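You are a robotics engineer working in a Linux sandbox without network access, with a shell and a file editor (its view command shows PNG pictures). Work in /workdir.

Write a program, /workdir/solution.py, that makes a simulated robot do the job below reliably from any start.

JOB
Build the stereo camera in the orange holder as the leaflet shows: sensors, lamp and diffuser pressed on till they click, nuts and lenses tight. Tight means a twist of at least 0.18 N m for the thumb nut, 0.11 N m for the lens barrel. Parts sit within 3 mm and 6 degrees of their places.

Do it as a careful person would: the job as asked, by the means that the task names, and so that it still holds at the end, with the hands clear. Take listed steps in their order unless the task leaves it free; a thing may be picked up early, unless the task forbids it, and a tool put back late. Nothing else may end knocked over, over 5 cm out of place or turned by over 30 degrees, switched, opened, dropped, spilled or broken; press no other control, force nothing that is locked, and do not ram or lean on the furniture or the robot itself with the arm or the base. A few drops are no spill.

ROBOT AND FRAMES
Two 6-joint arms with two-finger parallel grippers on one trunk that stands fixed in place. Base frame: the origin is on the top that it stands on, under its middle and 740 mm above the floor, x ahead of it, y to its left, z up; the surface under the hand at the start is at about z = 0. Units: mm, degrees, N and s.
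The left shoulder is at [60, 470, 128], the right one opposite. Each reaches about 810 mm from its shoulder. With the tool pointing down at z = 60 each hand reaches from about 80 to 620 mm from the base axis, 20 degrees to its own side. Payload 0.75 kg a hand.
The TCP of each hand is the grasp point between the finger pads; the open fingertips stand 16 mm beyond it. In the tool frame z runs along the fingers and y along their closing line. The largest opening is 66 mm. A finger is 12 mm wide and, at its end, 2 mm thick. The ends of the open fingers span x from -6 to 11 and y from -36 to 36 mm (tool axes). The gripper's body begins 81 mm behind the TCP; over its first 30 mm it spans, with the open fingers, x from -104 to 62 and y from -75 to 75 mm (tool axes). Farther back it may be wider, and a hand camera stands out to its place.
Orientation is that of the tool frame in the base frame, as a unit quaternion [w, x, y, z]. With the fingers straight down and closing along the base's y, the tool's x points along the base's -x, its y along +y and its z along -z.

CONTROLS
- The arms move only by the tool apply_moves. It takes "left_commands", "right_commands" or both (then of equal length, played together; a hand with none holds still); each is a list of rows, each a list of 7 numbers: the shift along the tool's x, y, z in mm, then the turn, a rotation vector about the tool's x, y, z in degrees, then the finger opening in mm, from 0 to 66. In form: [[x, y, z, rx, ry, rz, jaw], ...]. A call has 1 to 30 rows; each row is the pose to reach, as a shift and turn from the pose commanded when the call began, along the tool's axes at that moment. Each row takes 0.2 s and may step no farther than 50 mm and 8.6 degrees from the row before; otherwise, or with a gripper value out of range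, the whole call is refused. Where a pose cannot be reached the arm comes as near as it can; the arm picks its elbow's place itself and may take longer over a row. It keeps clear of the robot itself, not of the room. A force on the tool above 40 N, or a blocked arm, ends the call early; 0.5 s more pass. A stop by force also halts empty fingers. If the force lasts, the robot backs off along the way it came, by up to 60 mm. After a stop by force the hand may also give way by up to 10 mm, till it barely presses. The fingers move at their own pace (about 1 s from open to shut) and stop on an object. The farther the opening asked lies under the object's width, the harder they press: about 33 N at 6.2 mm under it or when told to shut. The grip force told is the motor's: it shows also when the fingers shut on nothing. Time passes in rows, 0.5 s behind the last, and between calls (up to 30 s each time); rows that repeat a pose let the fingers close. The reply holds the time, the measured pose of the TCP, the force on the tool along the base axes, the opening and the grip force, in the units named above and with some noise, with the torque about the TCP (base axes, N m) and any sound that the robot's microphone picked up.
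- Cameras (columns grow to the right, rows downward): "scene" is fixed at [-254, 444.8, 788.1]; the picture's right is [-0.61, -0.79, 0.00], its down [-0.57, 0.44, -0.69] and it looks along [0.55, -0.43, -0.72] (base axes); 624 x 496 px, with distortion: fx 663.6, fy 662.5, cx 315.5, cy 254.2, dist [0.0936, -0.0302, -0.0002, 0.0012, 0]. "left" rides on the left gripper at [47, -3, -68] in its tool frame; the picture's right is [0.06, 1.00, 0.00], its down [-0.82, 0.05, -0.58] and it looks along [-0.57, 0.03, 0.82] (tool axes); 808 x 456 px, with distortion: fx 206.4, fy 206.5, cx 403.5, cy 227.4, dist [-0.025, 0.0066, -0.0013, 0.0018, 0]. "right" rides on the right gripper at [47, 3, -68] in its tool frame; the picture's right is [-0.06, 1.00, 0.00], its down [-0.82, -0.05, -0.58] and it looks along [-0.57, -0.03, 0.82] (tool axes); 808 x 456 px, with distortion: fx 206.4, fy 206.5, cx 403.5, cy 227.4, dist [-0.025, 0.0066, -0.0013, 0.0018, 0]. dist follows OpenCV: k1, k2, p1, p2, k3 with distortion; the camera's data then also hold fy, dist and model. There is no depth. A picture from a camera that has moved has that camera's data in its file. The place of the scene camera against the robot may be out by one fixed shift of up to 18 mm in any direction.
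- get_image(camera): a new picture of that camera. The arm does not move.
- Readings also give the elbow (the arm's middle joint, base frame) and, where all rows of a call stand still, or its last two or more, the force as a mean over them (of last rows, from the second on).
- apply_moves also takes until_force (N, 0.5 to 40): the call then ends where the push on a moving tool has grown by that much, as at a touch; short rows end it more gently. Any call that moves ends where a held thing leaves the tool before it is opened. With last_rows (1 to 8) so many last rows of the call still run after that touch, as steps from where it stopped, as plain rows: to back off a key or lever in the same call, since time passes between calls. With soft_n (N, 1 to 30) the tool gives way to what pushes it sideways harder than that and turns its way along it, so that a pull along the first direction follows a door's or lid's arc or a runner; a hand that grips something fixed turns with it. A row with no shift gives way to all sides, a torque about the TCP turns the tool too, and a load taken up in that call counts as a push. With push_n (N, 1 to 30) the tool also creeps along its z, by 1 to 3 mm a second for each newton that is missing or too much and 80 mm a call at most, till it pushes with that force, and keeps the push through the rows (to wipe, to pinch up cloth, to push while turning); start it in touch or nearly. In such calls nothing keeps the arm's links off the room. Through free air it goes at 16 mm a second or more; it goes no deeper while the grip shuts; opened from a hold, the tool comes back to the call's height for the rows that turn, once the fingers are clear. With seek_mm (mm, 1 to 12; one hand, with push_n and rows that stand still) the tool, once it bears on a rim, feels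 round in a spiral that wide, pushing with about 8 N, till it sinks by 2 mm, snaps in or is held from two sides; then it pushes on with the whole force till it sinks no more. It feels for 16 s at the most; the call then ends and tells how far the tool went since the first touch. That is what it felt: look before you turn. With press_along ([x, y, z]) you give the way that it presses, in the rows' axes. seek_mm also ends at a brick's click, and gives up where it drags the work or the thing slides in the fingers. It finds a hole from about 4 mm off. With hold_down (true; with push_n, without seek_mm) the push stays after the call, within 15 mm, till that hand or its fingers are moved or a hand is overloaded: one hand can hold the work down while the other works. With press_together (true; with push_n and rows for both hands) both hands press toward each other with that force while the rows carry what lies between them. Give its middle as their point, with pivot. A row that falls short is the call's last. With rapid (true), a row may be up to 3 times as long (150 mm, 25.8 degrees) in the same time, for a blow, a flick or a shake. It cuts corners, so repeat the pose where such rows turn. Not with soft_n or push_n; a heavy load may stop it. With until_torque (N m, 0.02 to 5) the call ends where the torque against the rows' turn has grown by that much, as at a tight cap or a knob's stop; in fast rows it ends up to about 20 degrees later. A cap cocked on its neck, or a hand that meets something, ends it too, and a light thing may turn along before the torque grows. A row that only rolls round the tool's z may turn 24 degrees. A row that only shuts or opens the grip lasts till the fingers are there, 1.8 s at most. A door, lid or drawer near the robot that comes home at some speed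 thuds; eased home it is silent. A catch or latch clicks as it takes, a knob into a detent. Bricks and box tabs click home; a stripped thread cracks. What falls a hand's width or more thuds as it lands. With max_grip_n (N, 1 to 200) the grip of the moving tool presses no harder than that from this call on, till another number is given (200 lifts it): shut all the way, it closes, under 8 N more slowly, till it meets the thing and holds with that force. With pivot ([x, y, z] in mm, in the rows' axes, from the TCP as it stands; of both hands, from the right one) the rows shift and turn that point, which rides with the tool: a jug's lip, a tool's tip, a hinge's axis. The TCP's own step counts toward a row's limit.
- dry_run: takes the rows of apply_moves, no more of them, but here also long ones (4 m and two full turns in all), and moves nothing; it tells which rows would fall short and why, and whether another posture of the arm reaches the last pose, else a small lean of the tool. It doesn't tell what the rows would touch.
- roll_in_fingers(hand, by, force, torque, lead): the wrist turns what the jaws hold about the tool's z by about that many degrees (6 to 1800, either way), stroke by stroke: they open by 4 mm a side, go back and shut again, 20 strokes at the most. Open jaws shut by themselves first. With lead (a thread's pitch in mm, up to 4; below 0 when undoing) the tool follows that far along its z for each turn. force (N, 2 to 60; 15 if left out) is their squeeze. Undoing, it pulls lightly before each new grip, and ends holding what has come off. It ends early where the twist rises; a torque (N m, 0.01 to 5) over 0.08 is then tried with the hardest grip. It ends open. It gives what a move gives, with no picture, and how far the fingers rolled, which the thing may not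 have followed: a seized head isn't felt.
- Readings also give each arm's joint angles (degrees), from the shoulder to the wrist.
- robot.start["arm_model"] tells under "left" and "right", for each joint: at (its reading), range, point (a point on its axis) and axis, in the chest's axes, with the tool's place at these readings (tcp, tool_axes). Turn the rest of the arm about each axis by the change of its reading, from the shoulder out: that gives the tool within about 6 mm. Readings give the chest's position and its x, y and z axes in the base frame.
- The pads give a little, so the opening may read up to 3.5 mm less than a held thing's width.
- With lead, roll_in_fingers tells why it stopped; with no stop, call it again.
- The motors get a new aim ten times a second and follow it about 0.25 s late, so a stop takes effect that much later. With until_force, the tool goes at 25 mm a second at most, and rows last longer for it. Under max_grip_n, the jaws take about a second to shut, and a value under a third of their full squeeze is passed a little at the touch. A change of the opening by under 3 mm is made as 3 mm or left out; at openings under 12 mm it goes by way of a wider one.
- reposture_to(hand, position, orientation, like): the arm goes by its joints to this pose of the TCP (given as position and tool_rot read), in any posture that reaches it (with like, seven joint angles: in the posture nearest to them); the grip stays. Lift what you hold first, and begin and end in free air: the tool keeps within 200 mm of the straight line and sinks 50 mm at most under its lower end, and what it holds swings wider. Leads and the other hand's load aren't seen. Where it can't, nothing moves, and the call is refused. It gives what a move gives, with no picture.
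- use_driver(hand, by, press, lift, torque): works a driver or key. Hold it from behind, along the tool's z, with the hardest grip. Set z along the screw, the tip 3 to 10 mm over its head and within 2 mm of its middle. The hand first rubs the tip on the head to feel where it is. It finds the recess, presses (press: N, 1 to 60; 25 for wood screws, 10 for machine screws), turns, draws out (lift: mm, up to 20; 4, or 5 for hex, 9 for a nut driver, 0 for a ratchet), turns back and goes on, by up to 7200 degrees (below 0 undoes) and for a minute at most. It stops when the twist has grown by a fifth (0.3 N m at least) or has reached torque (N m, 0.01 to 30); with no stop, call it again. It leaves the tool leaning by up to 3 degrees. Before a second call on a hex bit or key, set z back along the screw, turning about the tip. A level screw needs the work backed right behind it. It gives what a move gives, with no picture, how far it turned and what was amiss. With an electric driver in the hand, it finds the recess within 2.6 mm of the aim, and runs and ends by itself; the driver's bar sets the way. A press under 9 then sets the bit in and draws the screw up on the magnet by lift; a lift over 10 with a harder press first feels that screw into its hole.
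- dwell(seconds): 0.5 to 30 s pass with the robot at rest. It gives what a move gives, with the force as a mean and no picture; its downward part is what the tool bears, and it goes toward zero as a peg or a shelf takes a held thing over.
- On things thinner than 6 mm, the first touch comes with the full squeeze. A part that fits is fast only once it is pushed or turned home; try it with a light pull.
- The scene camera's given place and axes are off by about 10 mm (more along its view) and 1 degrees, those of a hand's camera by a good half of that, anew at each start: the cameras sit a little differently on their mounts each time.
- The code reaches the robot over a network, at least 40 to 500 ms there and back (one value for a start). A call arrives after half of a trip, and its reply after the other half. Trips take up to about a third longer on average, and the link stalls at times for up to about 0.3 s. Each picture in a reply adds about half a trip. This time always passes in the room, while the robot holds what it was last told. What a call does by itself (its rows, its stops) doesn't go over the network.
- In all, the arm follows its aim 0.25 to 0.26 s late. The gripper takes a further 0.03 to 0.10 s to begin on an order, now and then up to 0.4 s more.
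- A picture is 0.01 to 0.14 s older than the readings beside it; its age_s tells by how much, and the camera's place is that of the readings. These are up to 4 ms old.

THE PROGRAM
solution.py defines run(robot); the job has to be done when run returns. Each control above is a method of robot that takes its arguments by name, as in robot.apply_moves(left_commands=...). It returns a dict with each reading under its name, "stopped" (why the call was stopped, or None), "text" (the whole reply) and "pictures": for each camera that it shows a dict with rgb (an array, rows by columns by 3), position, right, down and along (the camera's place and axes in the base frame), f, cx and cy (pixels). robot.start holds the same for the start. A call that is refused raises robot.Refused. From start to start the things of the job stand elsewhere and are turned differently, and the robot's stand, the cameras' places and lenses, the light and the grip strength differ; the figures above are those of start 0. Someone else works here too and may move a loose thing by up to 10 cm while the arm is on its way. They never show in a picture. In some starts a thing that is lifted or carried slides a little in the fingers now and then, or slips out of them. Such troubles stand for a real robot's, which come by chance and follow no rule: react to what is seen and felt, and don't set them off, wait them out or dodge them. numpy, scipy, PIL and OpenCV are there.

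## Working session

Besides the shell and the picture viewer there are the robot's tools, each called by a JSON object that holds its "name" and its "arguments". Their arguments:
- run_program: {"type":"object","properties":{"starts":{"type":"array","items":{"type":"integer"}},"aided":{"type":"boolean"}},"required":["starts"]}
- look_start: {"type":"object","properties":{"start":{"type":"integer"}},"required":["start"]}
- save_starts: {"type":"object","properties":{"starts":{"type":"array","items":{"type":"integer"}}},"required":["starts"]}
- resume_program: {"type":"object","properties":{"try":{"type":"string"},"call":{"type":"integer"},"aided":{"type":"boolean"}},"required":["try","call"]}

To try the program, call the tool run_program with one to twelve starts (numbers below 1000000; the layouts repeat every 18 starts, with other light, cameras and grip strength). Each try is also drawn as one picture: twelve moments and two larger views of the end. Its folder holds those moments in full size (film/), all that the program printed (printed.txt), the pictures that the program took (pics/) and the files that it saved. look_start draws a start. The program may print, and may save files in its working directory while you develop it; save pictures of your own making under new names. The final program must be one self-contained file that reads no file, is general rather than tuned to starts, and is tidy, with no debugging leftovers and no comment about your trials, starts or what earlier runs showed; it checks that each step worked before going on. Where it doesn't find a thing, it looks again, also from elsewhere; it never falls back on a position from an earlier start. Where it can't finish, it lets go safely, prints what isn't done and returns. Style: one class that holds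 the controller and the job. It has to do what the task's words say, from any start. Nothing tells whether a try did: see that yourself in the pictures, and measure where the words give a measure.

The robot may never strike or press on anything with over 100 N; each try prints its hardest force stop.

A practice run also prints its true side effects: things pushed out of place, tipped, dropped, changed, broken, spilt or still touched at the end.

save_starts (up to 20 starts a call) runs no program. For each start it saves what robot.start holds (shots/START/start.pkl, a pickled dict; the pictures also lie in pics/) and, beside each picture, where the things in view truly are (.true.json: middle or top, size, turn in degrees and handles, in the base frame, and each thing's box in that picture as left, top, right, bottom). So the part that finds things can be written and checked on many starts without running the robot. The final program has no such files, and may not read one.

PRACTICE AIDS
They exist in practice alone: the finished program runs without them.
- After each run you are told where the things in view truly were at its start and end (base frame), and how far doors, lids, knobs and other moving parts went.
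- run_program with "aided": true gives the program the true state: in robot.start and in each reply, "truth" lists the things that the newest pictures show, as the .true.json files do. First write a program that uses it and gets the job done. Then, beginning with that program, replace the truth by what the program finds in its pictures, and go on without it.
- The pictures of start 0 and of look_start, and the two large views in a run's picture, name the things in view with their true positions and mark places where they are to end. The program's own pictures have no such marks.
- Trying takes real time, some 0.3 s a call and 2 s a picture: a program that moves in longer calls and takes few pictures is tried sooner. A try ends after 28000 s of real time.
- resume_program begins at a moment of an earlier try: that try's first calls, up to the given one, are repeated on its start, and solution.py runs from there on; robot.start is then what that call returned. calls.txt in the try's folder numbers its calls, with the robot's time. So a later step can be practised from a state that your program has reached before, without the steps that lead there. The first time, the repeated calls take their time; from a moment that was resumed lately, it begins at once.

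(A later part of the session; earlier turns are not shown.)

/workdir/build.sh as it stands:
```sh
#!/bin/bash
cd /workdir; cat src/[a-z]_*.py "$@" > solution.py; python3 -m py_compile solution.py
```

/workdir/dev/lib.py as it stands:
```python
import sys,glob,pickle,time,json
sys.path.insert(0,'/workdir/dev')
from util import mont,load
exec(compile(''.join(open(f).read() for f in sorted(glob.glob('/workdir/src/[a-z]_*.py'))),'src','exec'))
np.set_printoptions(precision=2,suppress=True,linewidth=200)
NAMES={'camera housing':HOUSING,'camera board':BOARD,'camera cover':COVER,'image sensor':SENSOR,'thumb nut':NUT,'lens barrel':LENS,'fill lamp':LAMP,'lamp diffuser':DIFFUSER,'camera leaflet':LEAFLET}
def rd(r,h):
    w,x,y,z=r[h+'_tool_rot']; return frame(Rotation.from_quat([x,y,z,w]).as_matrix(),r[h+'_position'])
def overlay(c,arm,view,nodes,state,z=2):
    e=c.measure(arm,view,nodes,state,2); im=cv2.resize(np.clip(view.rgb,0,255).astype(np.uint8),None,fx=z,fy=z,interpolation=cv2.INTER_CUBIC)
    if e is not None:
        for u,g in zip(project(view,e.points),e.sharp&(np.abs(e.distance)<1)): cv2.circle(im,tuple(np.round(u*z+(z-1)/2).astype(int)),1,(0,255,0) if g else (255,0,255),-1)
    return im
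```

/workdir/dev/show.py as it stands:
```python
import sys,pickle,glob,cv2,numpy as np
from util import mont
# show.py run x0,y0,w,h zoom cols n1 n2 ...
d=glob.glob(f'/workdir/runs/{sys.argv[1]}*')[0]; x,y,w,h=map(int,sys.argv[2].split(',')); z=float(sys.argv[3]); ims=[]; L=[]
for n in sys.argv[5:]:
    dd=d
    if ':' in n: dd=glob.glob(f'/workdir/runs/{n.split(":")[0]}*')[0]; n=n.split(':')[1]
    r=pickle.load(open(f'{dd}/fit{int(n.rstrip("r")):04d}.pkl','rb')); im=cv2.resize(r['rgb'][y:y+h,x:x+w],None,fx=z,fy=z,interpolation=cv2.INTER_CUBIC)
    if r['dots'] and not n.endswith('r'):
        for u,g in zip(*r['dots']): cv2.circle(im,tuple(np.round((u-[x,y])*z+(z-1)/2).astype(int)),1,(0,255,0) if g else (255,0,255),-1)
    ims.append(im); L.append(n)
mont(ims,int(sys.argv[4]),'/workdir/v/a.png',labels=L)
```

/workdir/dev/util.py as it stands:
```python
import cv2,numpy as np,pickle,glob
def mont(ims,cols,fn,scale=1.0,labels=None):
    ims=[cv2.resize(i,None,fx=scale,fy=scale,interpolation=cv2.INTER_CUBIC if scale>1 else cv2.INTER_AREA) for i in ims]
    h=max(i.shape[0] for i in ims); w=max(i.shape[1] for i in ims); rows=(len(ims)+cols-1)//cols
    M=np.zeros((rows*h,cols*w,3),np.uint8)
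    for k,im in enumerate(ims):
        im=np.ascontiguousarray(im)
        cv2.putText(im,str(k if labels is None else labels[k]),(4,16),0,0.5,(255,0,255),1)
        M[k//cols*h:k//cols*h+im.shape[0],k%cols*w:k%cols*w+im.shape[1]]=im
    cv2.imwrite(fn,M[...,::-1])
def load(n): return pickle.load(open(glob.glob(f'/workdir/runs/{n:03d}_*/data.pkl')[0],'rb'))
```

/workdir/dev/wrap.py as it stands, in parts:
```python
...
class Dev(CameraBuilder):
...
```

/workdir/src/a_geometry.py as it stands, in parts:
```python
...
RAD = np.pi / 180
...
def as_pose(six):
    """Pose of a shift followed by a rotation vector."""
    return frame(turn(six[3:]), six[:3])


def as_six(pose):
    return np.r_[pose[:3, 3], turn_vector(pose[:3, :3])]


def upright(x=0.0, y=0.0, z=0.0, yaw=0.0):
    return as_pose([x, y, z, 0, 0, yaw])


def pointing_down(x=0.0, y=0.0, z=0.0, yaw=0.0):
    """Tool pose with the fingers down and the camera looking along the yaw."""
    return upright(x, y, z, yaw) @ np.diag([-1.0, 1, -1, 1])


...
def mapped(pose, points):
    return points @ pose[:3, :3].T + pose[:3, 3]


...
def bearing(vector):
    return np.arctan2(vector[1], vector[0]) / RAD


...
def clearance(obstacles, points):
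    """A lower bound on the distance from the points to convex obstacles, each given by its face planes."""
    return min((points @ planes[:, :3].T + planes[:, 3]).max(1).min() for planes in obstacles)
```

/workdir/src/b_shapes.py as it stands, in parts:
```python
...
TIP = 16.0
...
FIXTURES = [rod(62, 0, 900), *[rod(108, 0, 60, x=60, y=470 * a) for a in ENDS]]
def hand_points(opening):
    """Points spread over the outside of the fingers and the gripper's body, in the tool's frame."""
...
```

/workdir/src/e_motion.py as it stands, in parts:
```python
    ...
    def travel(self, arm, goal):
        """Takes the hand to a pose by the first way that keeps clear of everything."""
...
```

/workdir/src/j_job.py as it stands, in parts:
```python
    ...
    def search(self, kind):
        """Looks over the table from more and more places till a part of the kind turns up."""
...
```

{"name": "run_program", "arguments": {"starts": [0], "aided": true}}

```text
start 0: the program ran to its end; ended at 176 s after 351 calls; force stops 0; side effects: none; picture: runs/030_start0/film.png
truly, at the start (base frame, mm): camera housing middle [132.0, 188.0, 24.0], turned -130.0 degrees; camera board middle [311.0, 212.0, 8.0], turned -56.0 degrees; camera cover middle [376.0, -246.0, 15.0], turned -85.0 degrees; image sensor middle [412.0, 130.0, 7.0], turned 37.0 degrees; thumb nut middle [227.0, -75.0, 6.0], turned -1.0 degrees; lens barrel middle [178.0, -365.0, 14.0], turned 51.0 degrees; image sensor middle [462.0, 266.0, 7.0], turned 33.0 degrees; thumb nut middle [227.0, -468.0, 6.0], turned -120.0 degrees; lens barrel middle [415.0, -78.0, 14.0], turned -175.0 degrees; fill lamp middle [462.0, -1.0, 11.0], turned 164.0 degrees; lamp diffuser middle [206.0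, -128.0, 8.0], turned -179.0 degrees; camera leaflet middle [589.0, -20.0, 133.0], turned -90.0 degrees
truly, at the end (base frame, mm): camera housing middle [132.0, 188.0, 24.0], turned -130.0 degrees; camera board middle [311.0, 212.0, 8.0], turned -56.0 degrees; camera cover middle [376.0, -246.0, 15.0], turned -85.0 degrees; image sensor middle [412.0, 130.0, 7.0], turned 37.0 degrees; thumb nut middle [227.0, -75.0, 6.0], turned -1.0 degrees; lens barrel middle [178.0, -365.0, 14.0], turned 51.0 degrees; image sensor middle [462.0, 266.0, 7.0], turned 33.0 degrees; thumb nut middle [227.0, -468.0, 6.0], turned -120.0 degrees; lens barrel middle [415.0, -78.0, 14.0], turned -175.0 degrees; fill lamp middle [462.0, -1.0, 11.0], turned 164.0 degrees; lamp diffuser middle [206.0, -128.0, 8.0], turned -179.0 degrees; camera leaflet middle [589.0, -20.0, 133.0], turned -90.0 degrees
l -45 3 0 161 163 176 182 179 177 182 181 171 155 142 137 151 165 177 182 180 177 181 180 171 154 158
l -45 3 15 231 209 194 199 192 177 176 167 152 134 121 119 131 144 161 172 177 177 184 190 187 222 231
l -45 3 -15 129 142 159 171 176 177 189 192 188 191 201 202 195 182 190 188 180 177 175 165 150 133 119
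l -45 3 30 250 233 216 210 192 174 165 150 135 121 110 109 119 131 144 159 170 181 200 214 215 235 252
l -45 3 -30 117 129 143 157 169 182 199 212 213 204 219 221 211 206 214 209 191 174 164 148 133 119 108
l -45 13 0 149 163 176 182 179 176 182 181 171 155 142 137 151 165 177 182 179 176 181 180 171 154 143
l -45 35 0 141 155 168 175 175 172 176 171 160 144 131 128 140 154 166 174 174 172 176 172 162 146 136
l -45 35 30 236 227 199 191 176 170 162 150 143 133 123 121 131 140 148 156 166 172 182 196 199 231 236
l -45 35 -30 124 134 143 157 167 172 183 197 200 190 202 207 199 195 200 191 176 170 162 148 137 127 116
l -45 60 0 132 143 154 160 162 162 163 159 151 139 127 125 135 146 156 162 162 161 162 158 148 135 123
l -45 100 0 80 80 89 94 99 100 101 101 97 91 80 80 80 80 94 99 101 101 100 98 92 80 80
l -45 150 0 80 80 80 80 80 80 80 80 80 80 80 80 80 80 80 80 80 80 80 80 80 80 80
l -110 3 0 161 155 171 179 179 175 178 180 174 160 147 133 143 156 171 180 179 175 178 179 173 159 158
l 10 3 0 161 166 176 180 175 176 180 177 166 158 144 140 151 167 177 180 176 176 179 175 165 157 158
r 45 3 0 158 154 171 181 182 178 179 182 177 165 150 137 143 156 172 181 182 178 179 182 176 164 161
```

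```bash
cd /workdir && cat > dev/selffit.py <<'E'
import sys; sys.path.insert(0,'dev')
from lib import *
from scipy.optimize import least_squares
D=[d for d in pickle.load(open('runs/030_start0/dry.pkl','rb')) if d[0]=='left' and d[1]==-45]
print({d[6].split('(row')[-1].split(':')[1][:45] for d in D if '(row' in d[6]})
rs=np.arange(270,79,-1.)
P=np.array([pointing_down(0,0,z,yaw)@as_pose([0,0,0,0,lean,0])@upright(z=-TIP) for _,_,z,lean,yaw,r,t in D]); R=np.array([d[5] for d in D])
def pts(p): return np.array([[p[0],p[1],p[2]],[p[0],-p[1],p[2]],[p[4],0,p[5]],[p[7],0,p[8]]]),np.array([p[3],p[3],p[6],p[9]])
def model(p):
    q,rad=pts(p); w=np.einsum('nij,kj->nki',P[:,:3,:3],q)+P[:,None,:3,3]
    dz=np.maximum(w[...,2]-p[10],0); s=rad**2-dz**2-w[...,1]**2
    r=np.where(s>0,np.sqrt(np.abs(s))-w[...,0],0)
    return np.maximum(r.max(1),80)
best=None; rng=np.random.default_rng(0)
for k in range(60):
    p0=np.array([0,80,-110,95,50,-90,85,-40,-190,110,130])+rng.normal(size=11)*20
    f=least_squares(lambda p:(lambda e:np.where(e<0,3*e,e))(model(p)-R),p0,loss='soft_l1',f_scale=6)
    if best is None or f.cost<best.cost: best=f
p=best.x.round(); print(p,best.cost); e=(model(p)-R).reshape(-1,23); print(e.round().astype(int))
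E
python3 dev/selffit.py
```

```text
{" the arm would meet the robot's body; short b"}
[   1.   34.  -57.  162.   85.  -86.  105.  -59. -135.  170.   33.] 8590.726775765923
[[ 14   6   2   2   9  13   7   4   8  16  21  24  12   6   2   3   9  13   7   4   7  15  17]
 [ -3   3  -1  -4   2  13   7   7  12  19  23  16  13   9   3   2   6  13  10   5   6 -10  -3]
 [ 13  10   3   2   6  13   6   4   7  -1  -6   1   0   8   5   8  15  13   7   8  12  19  23]
 [ 23  17  -1  -5   6  14  11  13  14  16  17  10   8   6   5   4   6   7  -2  -9   0  15  21]
 [  9   7   5   5   6   6   0  -6  -4   4   0   7   8   2  -5  -3   8  14  11  14  15  17  18]
 [ 15   3  -2  -1   6  11   4   1   5  13  17  14   8   3  -1   0   7  11   4   1   3  12  21]
 [  7   2  -3  -4   1   6   0   2   6  15  19  13  10   5   0  -1   2   6   0  -1   3  11  12]
 [ 17   2  -2   4  12   8   3   2  -5  -7  -7 -13 -15 -14 -10  -4  -1   6   6  -1  -2  -2  17]
 [ -9  -9  -6  -6  -2   6   5  -1  -1   7   6  11   9   2  -1   5  12   8   3   3   0  -2  -1]
 [ -1  -3  -6  -5  -2  -1  -3  -3  -1   3   6  -1  -2  -4  -6  -6  -2   0  -2  -3   0   5   8]
 [  2  12  12  14  15  16  13   9   6   3   4   0   4  14   9  11  13  15  14  10   9  12   2]
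 [  0   0   0   0   0   0   0   0   0   0   0   0   0   0   0   0   0   0   0   0   0   0   0]]
```

```bash
cd /workdir && cat > dev/selffit.py <<'E'
import sys; sys.path.insert(0,'dev')
from lib import *
from scipy.optimize import least_squares
D=[d for d in pickle.load(open('runs/030_start0/dry.pkl','rb')) if d[0]=='left' and d[1]==-45 and d[2]<100]
P=np.array([pointing_down(0,0,z,yaw)@as_pose([0,0,0,0,lean,0])@upright(z=-TIP) for _,_,z,lean,yaw,r,t in D]); R=np.array([d[5] for d in D])
def pts(p): return np.array([[p[0],p[1],p[2]],[p[0],-p[1],p[2]],[p[4],0,p[5]],[p[7],0,p[8]]]),np.array([p[3],p[3],p[6],p[9]])
def model(p):
    q,rad=pts(p); w=np.einsum('nij,kj->nki',P[:,:3,:3],q)+P[:,None,:3,3]
    dz=w[...,2]-128; s=rad**2-dz**2-w[...,1]**2
    r=np.where(s>0,np.sqrt(np.abs(s))-w[...,0],0)
    return np.maximum(r.max(1),80)
best=None; rng=np.random.default_rng(0)
for k in range(150):
    p0=np.array([0,70,-110,105,40,-110,95,-40,-190,110])+rng.normal(size=10)*25
    f=least_squares(lambda p:(lambda e:np.where(e<0,4*e,e))(model(p)-R),p0)
    if best is None or f.cost<best.cost: best=f
p=best.x.round(); print(p,best.cost); e=(model(p)-R).reshape(-1,23); print(e.round().astype(int))
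E
python3 dev/selffit.py
cat > dev/exp20.py <<'E'
import re
def run(robot):
    c = Dev(robot); out = []; arm = c.arms[0]
    for b in (-20, 20, 60, 100):
        way = np.array([np.cos(b * RAD), np.sin(b * RAD)])
        c.travel(arm, pointing_down(*(way * 260), 150, bearing(way * 260 - [60, 470])))
        for z in (3, 110):
            res = []; mine = []
            for yaw in range(-150, 151, 30):
                rs = np.arange(260, 80, -6)
                poses = [pointing_down(*(way * r), z + TIP, bearing(way * 160 - [60, 470]) + yaw) for r in rs]
                rows = [[*map(float, as_six(inv(arm.aim) @ p)), 40.0] for p in poses]
                try: t = robot.dry_run(**{arm.hand + '_commands': rows})['text']
                except robot.Refused as e: t = 'REF ' + str(e)
                m = re.search(r"\(row (\d+): (.*?); short by ([\d.]+) mm", t)
                r = rs[int(m[1]) - 1] + float(m[3]) if m else 80
                ok = [q for q, p in zip(rs, poses) if clearance([FIXTURES[0].planes], mapped(p, hand_points(40))) < 1]
                res.append(f"{r:.0f}" + ('' if not m or 'body' in m[2] else '?') + f"/{max(ok + [0])}")
            print(b, z, *res)
E
./build.sh dev/wrap.py dev/exp20.py
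```

```text
[   1.   31.  -72.  163.   60. -133.  104.  -35. -173.  156.] 38081.65917304802
[[ 15   8   2   2   9  13   7   4   9  18  23  24  14   8   3   3   9  13   7   4   7  17  18]
 [ -4   5   1  -3   1  11   4   3   8  16  20  14  10   6  -1  -2   3  11   9   6   8  -8  -4]
 [ 10   6  -1  -2   3  10   4   5   9   2  -7  -2  -1  11   7   9  13  10   4   4   8  15  20]
 [ 22  16  -1  -7   1   7   1   2   3   5   7   0  -2  -5  -6  -7  -4   0  -7 -11   0  14  20]
 [ -3  -5  -7  -7  -4  -2  -6  -9  -4   6  -2   6   6   4  -5  -6   2   6   1   2   3   5   6]
 [ 22  10   4   4  11  16   9   6  11  20  25  22  16  10   5   5  12  16   9   6   9  19  28]
 [ 26  20  15  13  17  22  17  19  24  33  38  33  29  23  18  16  19  22  16  16  21  29  31]
 [ 28  14  15  18  24  17  11   9   2   0   0  -5  -8  -7  -3   3   7  15  18  13  15  10  28]
 [ -3  -3   0   0   5  15  17  13  15  26  19  23  22  21  15  19  24  17  10   9   6   4   5]
 [ 34  31  27  27  29  31  29  29  32  37  41  35  33  30  27  26  30  32  29  29  33  39  43]]
```

{"name": "run_program", "arguments": {"starts": [0], "aided": true}}

```text
start 0: the program ran to its end; ended at 51 s after 92 calls; force stops 0; side effects: none; picture: runs/031_start0/film.png
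truly, at the start (base frame, mm): camera housing middle [132.0, 188.0, 24.0], turned -130.0 degrees; camera board middle [311.0, 212.0, 8.0], turned -56.0 degrees; camera cover middle [376.0, -246.0, 15.0], turned -85.0 degrees; image sensor middle [412.0, 130.0, 7.0], turned 37.0 degrees; thumb nut middle [227.0, -75.0, 6.0], turned -1.0 degrees; lens barrel middle [178.0, -365.0, 14.0], turned 51.0 degrees; image sensor middle [462.0, 266.0, 7.0], turned 33.0 degrees; thumb nut middle [227.0, -468.0, 6.0], turned -120.0 degrees; lens barrel middle [415.0, -78.0, 14.0], turned -175.0 degrees; fill lamp middle [462.0, -1.0, 11.0], turned 164.0 degrees; lamp diffuser middle [206.0, -128.0, 8.0], turned -179.0 degrees; camera leaflet middle [589.0, -20.0, 133.0], turned -90.0 degrees
truly, at the end (base frame, mm): camera housing middle [132.0, 188.0, 24.0], turned -130.0 degrees; camera board middle [311.0, 212.0, 8.0], turned -56.0 degrees; camera cover middle [376.0, -246.0, 15.0], turned -85.0 degrees; image sensor middle [412.0, 130.0, 7.0], turned 37.0 degrees; thumb nut middle [227.0, -75.0, 6.0], turned -1.0 degrees; lens barrel middle [178.0, -365.0, 14.0], turned 51.0 degrees; image sensor middle [462.0, 266.0, 7.0], turned 33.0 degrees; thumb nut middle [227.0, -468.0, 6.0], turned -120.0 degrees; lens barrel middle [415.0, -78.0, 14.0], turned -175.0 degrees; fill lamp middle [462.0, -1.0, 11.0], turned 164.0 degrees; lamp diffuser middle [206.0, -128.0, 8.0], turned -179.0 degrees; camera leaflet middle [589.0, -20.0, 133.0], turned -90.0 degrees
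-20 3 323?/188 372?/164 80/188 102/158 102/134 102/152 80/140 80/128 80/140 103/152 102/134
-20 110 311?/188 351?/164 294?/188 293?/158 291?/134 292?/152 292?/140 293?/128 293?/140 293?/152 292?/134
20 3 111/146 91/188 122/164 101/176 105/170 109/134 111/146 90/152 80/134 80/134 104/158
20 110 80/146 80/188 80/164 80/176 80/170 80/134 80/146 80/152 80/134 80/134 80/158
60 3 109/152 108/134 107/164 113/182 128/164 80/188 110/152 108/134 106/158 80/134 90/128
60 110 80/152 80/134 80/164 103/182 80/164 80/188 80/152 80/134 80/158 80/134 80/128
100 3 80/128 80/146 109/152 108/134 107/164 127/182 137/164 80/188 111/152 108/134 107/158
100 110 80/128 80/146 94/152 80/134 98/164 134/182 80/164 80/188 95/152 80/134 80/158
```

```bash
cd /workdir && cat > dev/selffit.py <<'E'
import sys; sys.path.insert(0,'dev')
from lib import *
from scipy.optimize import least_squares
D=[d for d in pickle.load(open('runs/030_start0/dry.pkl','rb')) if d[0]=='left' and d[1]==-45 and d[2]<100]
P=np.array([pointing_down(0,0,z,yaw)@as_pose([0,0,0,0,lean,0])@upright(z=-TIP) for _,_,z,lean,yaw,r,t in D]); R=np.array([d[5] for d in D])
def model(p):
    q=np.array([[p[0],p[1],p[2]],[p[0],-p[1],p[2]],[p[3],0,p[4]]]); w=np.einsum('nij,kj->nki',P[:,:3,:3],q)+P[:,None,:3,3]
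    s=p[5]**2-w[...,1]**2
    return np.maximum(np.where(s>0,np.sqrt(np.abs(s))-w[...,0],0).max(1),80)
f=least_squares(lambda p:(lambda e:np.where(e<0,8*e,e))(model(p)-R+0),[0,33,-70,-12,-230,155.])
for p in f.x.round(),[0,33,-60,-10,-230,158]:
    print(p); e=(model(p)-R).reshape(-1,23); print(e.round().astype(int))
E
python3 dev/selffit.py
```

```text
[   1.   32.  -64.  -16. -195.  161.]
[[15 12  5  5 12 16 10  7 12 21 25 22 16 11  6  6 12 16 10  7 10 21 18]
 [-3  9  9  0  5 15  8  8 13 21 25 19 15 11  4  3  7 15 13  9 16 -4 -3]
 [15 12  5  3  8 15  8  8 11  4 -2 -2  4 13  9 12 17 15  9  9 14 21 25]
 [23 20  6 -3  7 14 10 11 13 15 16 10  7  5  4  2  5  7 -1 -7  7 18 21]
 [ 7  5  3  3  5  6  0 -4 -1 30 29 32 37 28 -2 -1  8 14 10 12 13 15 16]
 [27 12  5  5 12 17 10  7 12 21 25 22 16 11  6  6 13 17 10  7 10 21 33]
 [35 20 13 12 16 21 16 17 23 32 36 31 27 22 17 14 18 21 15 15 19 29 40]
 [37 26 23 16 23 18 13 11  5  3  3 -2 -5 -4  0  5  9 16 17 11 23 22 37]
 [ 0  0  3  3  7 16 16 11 12 44 46 46 49 39 12 17 23 18 12 12  9  7  8]
 [44 32 27 27 29 31 29 29 32 37 40 34 32 30 27 26 30 32 29 29 33 40 53]]
[0, 33, -60, -10, -230, 158]
[[ 7  9  4  4 11 14  8  5  9 17 21 18 12  7  3  4 10 14  9  6  9 18 10]
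 [-3  8  7 -3  3 13  6  6 11 19 22 16 12  9  2  1  5 13 11  6 14 -5 -3]
 [14 11  4  2  6 13  6  4  7 11  9 10 15 20  5  8 15 13  7  8 13 20 24]
 [31 25  5 -5  5 12  8 10 11 13 14  8  5  3  2  1  3  5 -3 -9  6 23 29]
 [ 7  5  3  3  4  4 -2 -7  4 42 47 51 55 40  3 -4  6 12  9 12 13 15 16]
 [19  9  4  4 11 15  8  5  9 17 21 18 12  7  3  4 11 15  9  6  9 18 25]
 [27 17 12 11 15 19 14 15 20 28 32 27 23 18 14 12 16 19 14 14 18 26 32]
 [45 31 22 14 21 16 11 10  3  1  1 -4 -7 -6 -2  4  7 14 15  9 22 27 45]
 [ 0  0  3  3  6 14 14  8 17 56 64 65 67 51 17 14 21 16 11 12  9  7  8]
 [36 29 26 26 28 29 27 27 29 33 36 30 28 26 24 24 28 30 28 28 32 37 45]]
```

```bash
cd /workdir && grep -E "^(15[3-9]|16[0-9]|17[0-2]) " runs/027_start57/log.txt | cut -c1-190; echo; grep -E "^(30[5-9]|31[0-9]|32[0-5]) " runs/027_start66/log.txt | cut -c1-190
```

```text
153 365s   fit l d [-0. -0.  0. -0.  0. -0.] sens:1.00
153 365s inspect l sensor [559.  272.5  -0.   -0.   -0.   18.8] -> True 
154 368s travel l [559. 272.  44.] gap [ 1.5 -1.9  0.4  0.1 -0.   0.1] -> True 
155 368s   fit l d [ 0.1 -0.   0.   0.   0.   0. ] sens:1.00
160 380s pick l sensor [-0.1 -0.  19.9  0.  -0.   0. ] -> True F[ 8. -3.  1.] w21.2 g23.9
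161 385s    * apply_moves stopped in row 18 (left hand): the held thing left the tool; the commanded pose is now the measured one {}
161 385s travel l [180.   0.  55.] gap [-155.3 -149.9  -57.4   -0.3   -0.1  -52.9] -> False 
161 385s   SLID False [0. 0. 0. 0. 0. 0.] w 0.0
163 389s leave_behind l -> None F[ 4. -3.  1.] w36.0 g0.0
163 389s put_down l -> None F[ 4. -3.  1.] w36.0 g0.0
163 389s bring_near  sensor [335.3 150.    0.    0.    0.  -37.1] -> None 
165 392s travel l [323. 159. 115.] gap [-0.4 -0.5 -0.8  0.1  0.1  0.1] -> True 
166 392s   fit l d [ 0.2  0.3 -0.1  0.1 -0.   0.1] hold:0.83 hous:0.79 boar:0.88 sens:0.97 sens:1.00
166 392s inspect l sensor [375.9 190.9  -0.    0.   -0.  159.5] -> True 
167 396s travel l [376. 191.  44.] gap [-1.3 -2.   0.8  0.1 -0.  -0.2] -> True 
168 396s   fit l d [-0.2  0.1 -0.1  0.1 -0.  -0.1] hold:1.00 hous:0.58 sens:1.00
172 406s pick l sensor [  0.1  -0.   20.6  -0.1   0.  180. ] -> True F[ 1. -0. -1.] w21.2 g24.4

305 628s travel r [462. -74.  69.] gap [-0.3  0.9 -1.2  0.  -0.1  0.1] -> True 
306 628s   fit r d [ 0.  -0.4  0.  -0.1  0.  -0. ] hold:0.90 cove:0.98 nut:0.65 lens:0.78
312 640s    * apply_moves stopped in row 7 (right hand): the held thing left the tool; the commanded pose is now the measured one {}
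312 640s pick r lens [  0.9  -0.2  28.1  -0.2   0.  165. ] -> True F[-5. -4. -1.] w0.0 g15.1
312 640s   SLID False [0. 0. 0. 0. 0. 0.] w 0.0
312 640s install r lens [  0.9  -0.2  28.1  -0.2   0.  165. ] cover [  -1.    -0.3   13.9    0.    -0.  -180. ] [36.  0. 23.] gap [-425.4   75.   -36.6    7.6  179.7   -0.5] -> False F[-5. -
314 644s leave_behind r -> None F[ 3.  3. -1.] w40.9 g0.1
316 647s travel r [447. -74. 115.] gap [-0.1  0.4  0.2 -0.   0.   0.2] -> True 
317 647s   fit r d [-0.2 -0.  -0.1 -0.   0.   0. ] hold:0.95 cove:0.92 nut:0.77 nut:0.77 lens:0.82
317 647s inspect r lens [ 462.3  -74.5   -0.     0.     0.  -176. ] -> True 
318 649s travel r [462. -74.  69.] gap [-0.6 -0.4  1.6  0.1  0.1  0.2] -> True 
319 649s   fit r d [ 0.1  0.  -0.3 -0.1 -0.  -0. ] hold:0.93 cove:0.89 nut:0.50 lens:0.90
322 656s pick r lens [  0.2  -0.   29.7   0.    0.  180. ] -> True F[-6. -7. -2.] w26.8 g23.6
323 656s   fit r d [-0.  -0.  -0.1  0.  -0.  -0. ] hold:0.91 cove:0.88 nut:0.65 lens:0.93
324 661s travel r [391. -57. 105.] gap [-0.2  0.9  2.6  0.2 -0.3  0.3] -> True 
325 661s   fit r d [ 0.   0.2 -0.   0.   0.1  0. ] hold:1.00 hous:1.00 cove:0.92 nut:0.94 lens:0.82
325 661s MARK high lens
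```

```bash
cd /workdir && grep -E "^(44[5-9]|45[0-9]|46[0-8]) " runs/027_start64/log.txt | cut -c1-190; cd dev; python3 show.py 027_start64 334,160,140,130 3 3 449 451 455 458 462r 464r
```

```text
446 995s   fit l d [-0. -0.  0.  0. -0.  0.] hold:1.00 cove:0.95 nut:0.50 lens:0.76 lens:1.00 lamp:0.79
449 1002s    hover [-1.1  0.6 11.3 -0.1  0.2 -0.1] F[ 3. -7.  2.] w16.5 g25.0
450 1008s    wiggled [-1.  -0.2  3.3  0.2  0.4  0.2] F[-2.  4.  7.] w16.5 g25.1
451 1008s   fit l d [ 0.  -0.   0.  -0.  -0.1 -0. ] hold:1.00 cove:0.94 nut:0.41 lens:0.77 lens:0.96 lamp:0.50
451 1008s   fit l d [ 0.  -0.   0.  -0.  -0.1  0. ] hold:1.00 cove:0.94 nut:0.41 lens:0.77 lens:0.96 lamp:0.81
451 1008s   SLID True [ 1.9  0.  -1.1  0.1  7.3 -0. ] w 16.5
453 1012s   fit l d [-0.1 -0.1  0.   0.   0.   0. ] hold:1.00 cove:0.61 nut:0.36 lens:0.71 lens:0.96 lamp:0.84
453 1012s    hover [-0.1  0.  10.4  0.1 -0.8 -0. ] F[ 1. -3. -0.] w16.5 g24.6
454 1019s    wiggled [-0.2 -0.1  2.   0.   0.2 -0.1] F[-2.  2.  6.] w16.5 g25.2
455 1019s   fit l d [-0. -0.  0.  0. -0.  0.] hold:1.00 cove:0.69 nut:0.42 lens:0.66 lens:0.93 lamp:0.48
455 1019s   fit l d [-0. -0.  0.  0. -0.  0.] hold:1.00 cove:0.69 nut:0.42 lens:0.66 lens:0.93 lamp:0.73
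455 1019s   SLID True [ 1.3 -0.  -0.5  0.2  8.   0. ] w 16.5
455 1019s    lowered True [ 0.8  0.1  2.3  0.2 -7.8 -0.2] F[-2.  2.  6.] w16.5 g25.2
455 1019s    truth [291, 28]z44 142 t10 [319, -164]z0 -78 t0
457 1023s bear_down l 5 -> 15.5 F[-0. -1.  1.] w16.5 g24.9
459 1026s    * apply_moves  {'heard': 'snap'}
459 1026s bear_down l 9 -> 23.6 F[ 1. -5.  3.] w16.5 g24.7
459 1026s press  2 -> True 
459 1026s    release [ 0.9  0.2  1.8  0.3 -7.7 -0.1] F[ 1. -5.  3.] w16.5 g24.7
462 1030s   fit l d [ 0.1 -0.   0.1  0.  -0.   0. ] hold:1.00 cove:0.97 nut:0.84 lens:0.82 lens:0.90 lamp:0.93
462 1030s   seated False lamp 0.93 [ 1.1  0.2  2.2 -0.  -7.9 -0.2]
463 1033s travel l [284.  51. 130.] gap [ 0.1  0.1 -0.4  0.   0.1 -0.3] -> True 
464 1033s   fit l d [ 0.  0. -0. -0.  0.  0.] hold:0.66 cove:0.80 nut:0.85 nut:1.00 lens:0.82 lens:0.92 lamp:0.83
464 1033s   seated True lamp 0.83 [-1.2  0.2  1.1 -0.4 -0.5  0.1]
464 1033s   seated True lamp 0.83 [-1.2  0.2  1.1 -0.4 -0.5  0.1]
464 1033s    truth [291, 29]z44 142 t7 [319, -164]z0 -78 t0
464 1033s install l lamp [-0.9 -0.4 23.2 -0.  -0.  30.1] cover [ 1.5  1.4 13.8  0.   0.1  0.1] [ 0.  0. 23.] gap [-283.8  -51.4 -107.1  -88.9 -156.5    0.1] -> True F[ 2. -6.  2.] w29.4 g0.0
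464 1033s MARK task 10 diffuser
465 1039s travel l [230. 400. 190.] gap [-0.6  0.6  0.6 -0.2 -0.2  0.1] -> True 
466 1043s travel r [ 311. -161.  115.] gap [-0.5 -1.1 -0.5 -0.1  0.1 -0.1] -> True 
467 1043s   fit r d [-0.1  0.   0.1 -0.1  0.  -0. ] hold:1.00 hous:0.83 cove:0.58 nut:0.83 lens:0.73 lens:0.80 lamp:0.74 diff:1.00
467 1043s inspect r diffuser [ 325.3 -161.3    0.    -0.    -0.  -177.8] -> True 
468 1047s travel r [ 325. -161.   47.] gap [-0.7 -0.2  0.4 -0.  -0.1  0.1] -> True Traceback (most recent call last):
  File "/workdir/dev/show.py", line 8, in <module>
    r=pickle.load(open(f'{dd}/fit{int(n.rstrip("r")):04d}.pkl','rb')); im=cv2.resize(r['rgb'][y:y+h,x:x+w],None,fx=z,fy=z,interpolation=cv2.INTER_CUBIC)
                  ~~~~^^^^^^^^^^^^^^^^^^^^^^^^^^^^^^^^^^^^^^^^^^^^^^
FileNotFoundError: [Errno 2] No such file or directory: '/workdir/runs/027_start64/fit0449.pkl'
```

```bash
cd /workdir && python3 - <<'E'
import glob,pickle,numpy as np
for d in sorted(glob.glob('runs/02[5-7]_*')):
    fs=sorted(glob.glob(d+'/fit*.pkl'))
    if not fs: continue
    T={}
    for f in fs[-4:]:
        for t in pickle.load(open(f,'rb'))['truth'] or []:
            T[t['name'],round(t['centre'][0]/25),round(t['centre'][1]/25)]=t
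    print(d[5:],*[f"{t['name'].split()[1][:4]}:{t['foot_top_z'][0]}/t{t['tilt']}".replace('.0','') for k,t in sorted(T.items()) if 'leaf' not in t['name']])
E
grep -E "^(49[0-9]|50[0-9]) " runs/027_start64/log.txt | cut -c1-190; cd dev; python3 show.py 027_start64 334,160,140,130 3 3 446 451 453 455 462 464r
```

```text
025_start1 boar:0/t0 cove:0/t0 hous:0/t0 lamp:0/t0 sens:0/t0 sens:0/t0 diff:0/t0 barr:0/t0 barr:0/t0 nut:0/t0 nut:0/t0
025_start2 boar:0/t0 cove:0/t0 hous:0/t0 lamp:0/t0 sens:0/t0 sens:0/t0 diff:0/t0 barr:0/t0 barr:0/t0 nut:0/t0 nut:0/t0
025_start40 boar:0/t0 cove:0/t0 hous:0/t0 lamp:0/t0 sens:0/t0 sens:0/t0 diff:0/t0 barr:0/t0 barr:0/t0 nut:0/t0 nut:0/t0
025_start41 boar:0/t0 cove:0/t0 hous:0/t0 lamp:0/t0 sens:0/t0 sens:0/t0 diff:0/t0 barr:0/t0 barr:0/t0 nut:0/t0 nut:0/t0
025_start42 boar:0/t0 cove:0/t0 hous:0/t0 lamp:0/t0 sens:0/t0 sens:0/t0 diff:0/t0 barr:0/t0 barr:0/t0 nut:0/t0 nut:0/t0
025_start43 boar:0/t0 cove:0/t0 hous:0/t0 lamp:0/t0 sens:0/t0 sens:0/t0 diff:0/t0 barr:0/t0 barr:0/t0 nut:0/t0 nut:0/t0
025_start44 boar:0/t0 cove:0/t0 hous:0/t0 lamp:0/t0 sens:0/t0 sens:0/t0 diff:0/t0 barr:0/t0 barr:0/t0 nut:0/t0 nut:0/t0
025_start45 boar:0/t0 cove:0/t0 hous:0/t0 lamp:0/t0 sens:0/t0 sens:0/t0 diff:0/t0 barr:0/t0 barr:0/t0 nut:0/t0 nut:0/t0
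026_start1 boar:24/t0 cove:22/t0 hous:8/t0 lamp:45/t0 sens:26/t0 sens:26/t0 diff:61/t0 barr:45/t0 barr:45/t0 nut:45/t0 nut:45/t0
026_start40 boar:24/t0 cove:22/t0 hous:8/t0 lamp:45/t0 sens:26/t0 diff:61/t0 barr:45/t0 barr:45/t0 nut:45/t0 nut:45/t0
026_start41 boar:24/t0 cove:22/t0 hous:8/t0 lamp:45/t0 sens:26/t0 sens:26/t0 diff:61/t0 barr:45/t0 barr:45/t0 nut:45/t0 nut:45/t0
026_start43 boar:24/t0 cove:22/t0 hous:8/t0 lamp:45/t0 sens:26/t0 sens:26/t0 diff:61/t0 barr:45/t0 barr:45/t0 nut:45/t0 nut:45/t0
027_start54 boar:24/t0 cove:22/t0 hous:8/t0 sens:26/t0 sens:26/t0 diff:0/t0 barr:0/t0 barr:0/t0 nut:0/t0 nut:45/t0
027_start57 boar:24/t0 cove:22/t0 hous:8/t0 lamp:45/t0 sens:26/t0 sens:26/t0 diff:61/t0 barr:45/t0 barr:45/t0 nut:45/t0 nut:45/t0
027_start60 boar:24/t0 cove:22/t0 hous:8/t0 lamp:45/t3 sens:26/t0 sens:26/t0 diff:61/t3 barr:45/t0 barr:45/t0 nut:45/t0 nut:45/t0
027_start62 boar:24/t0 cove:22/t0 hous:8/t0 lamp:45/t0 sens:26/t0 sens:26/t0 diff:61/t0 barr:45/t0 barr:45/t0 nut:45/t0 nut:45/t0
027_start64 boar:24/t0 cove:22/t0 hous:8/t0 lamp:45/t0 sens:26/t0 sens:26/t0 diff:61/t0 barr:45/t0 barr:45/t0 nut:45/t0 nut:45/t0
027_start65 boar:0/t0 cove:0/t0 hous:0/t0 lamp:0/t0 sens:0/t0 sens:0/t0 diff:0/t0 barr:0/t0 barr:0/t0 nut:0/t0 nut:0/t0
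027_start66 boar:24/t0 cove:22/t0 hous:8/t0 lamp:45/t0 sens:26/t0 sens:26/t0 diff:61/t0 barr:45/t0 barr:45/t0 nut:45/t0 nut:45/t0
027_start70 boar:0/t0 cove:0/t0 hous:0/t0 lamp:0/t0 sens:0/t0 sens:0/t0 diff:0/t0 barr:0/t0 barr:0/t0 nut:0/t0 nut:0/t0
491 1100s pick l diffuser [  0.4   0.   17.6  -0.3   0.  180. ] -> True F[ 2. -5.  1.] w17.1 g25.1
492 1100s   fit l d [ 0.1  0.   0.1 -0.  -0.   0. ] hold:0.50 hous:0.83 cove:0.83 lens:0.75 lamp:0.85 diff:1.00
493 1106s travel l [296.  32. 108.] gap [-2.1 -0.3  1.4 -0.3 -0.  -0.3] -> True 
494 1106s   fit l d [-0.  -0.2 -0.  -0.   0.  -0. ] hold:0.93 cove:1.00 nut:0.81 lens:0.81 lens:0.33 lamp:0.82 diff:0.74
494 1106s MARK high diffuser
496 1109s   fit l d [-0.1 -0.1  0.  -0.  -0.   0. ] hold:1.00 cove:0.90 nut:0.61 lens:0.77 lens:1.00 lamp:0.54 diff:0.85
499 1115s    hover [-0.9  0.4 10.9  0.3  0.1 -0.2] F[ 4. -8.  2.] w17.1 g25.5
500 1122s    wiggled [ 0.5  0.5  1.5  0.1 -0.  -0. ] F[-4.  5.  6.] w17.1 g25.0
501 1122s   fit l d [-0.   0.   0.1  0.  -0.1  0. ] hold:1.00 cove:0.94 nut:0.66 lens:0.73 lens:0.89 lamp:0.46 diff:1.00
501 1122s    lowered True [ 1.6  0.1  1.8 -0.  -0.1 -0. ] F[-4.  5.  6.] w17.1 g25.0
501 1122s    truth [291, 29]z62 -110 t0
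502 1124s    * apply_moves  {'heard': 'snap'}
503 1125s bear_down l 5 -> 15.9 F[ 0. -2.  1.] w17.1 g25.2
503 1125s press  3 -> True 
503 1125s    release [ 1.4  0.2  0.9 -0.   0.  -0.1] F[ 0. -2.  1.] w17.1 g25.2
506 1129s   fit l d [-0.1 -0.1 -0.1 -0.   0.  -0. ] hold:0.96 cove:0.99 nut:0.69 lens:0.83 lens:0.84 lamp:0.82 diff:0.94
506 1129s   seated True diffuser 0.94 [ 1.   0.4  1.3 -0.1 -0.  -0.1]
506 1129s   seated True diffuser 0.94 [ 1.   0.4  1.3 -0.1 -0.  -0.1]
506 1129s   seated True diffuser 0.94 [ 1.   0.4  1.3 -0.1 -0.  -0.1]
506 1129s    truth [291, 29]z61 -110 t0
506 1129s install l diffuser [ 1.   0.4 16.   0.  -0.  -0.1] lamp [-0.6 -0.8 23.3  0.  -0.  30.1] [ 0.  0. 16.] gap [-295.6  -31.8  -97.9   89.2  156.    -0.1] -> True F[ 3. -4.  2.] w30.2 g
508 1136s travel l [230. 400. 190.] gap [-2.4 -0.8  0.4 -0.2 -0.3 -0.2] -> True 
```

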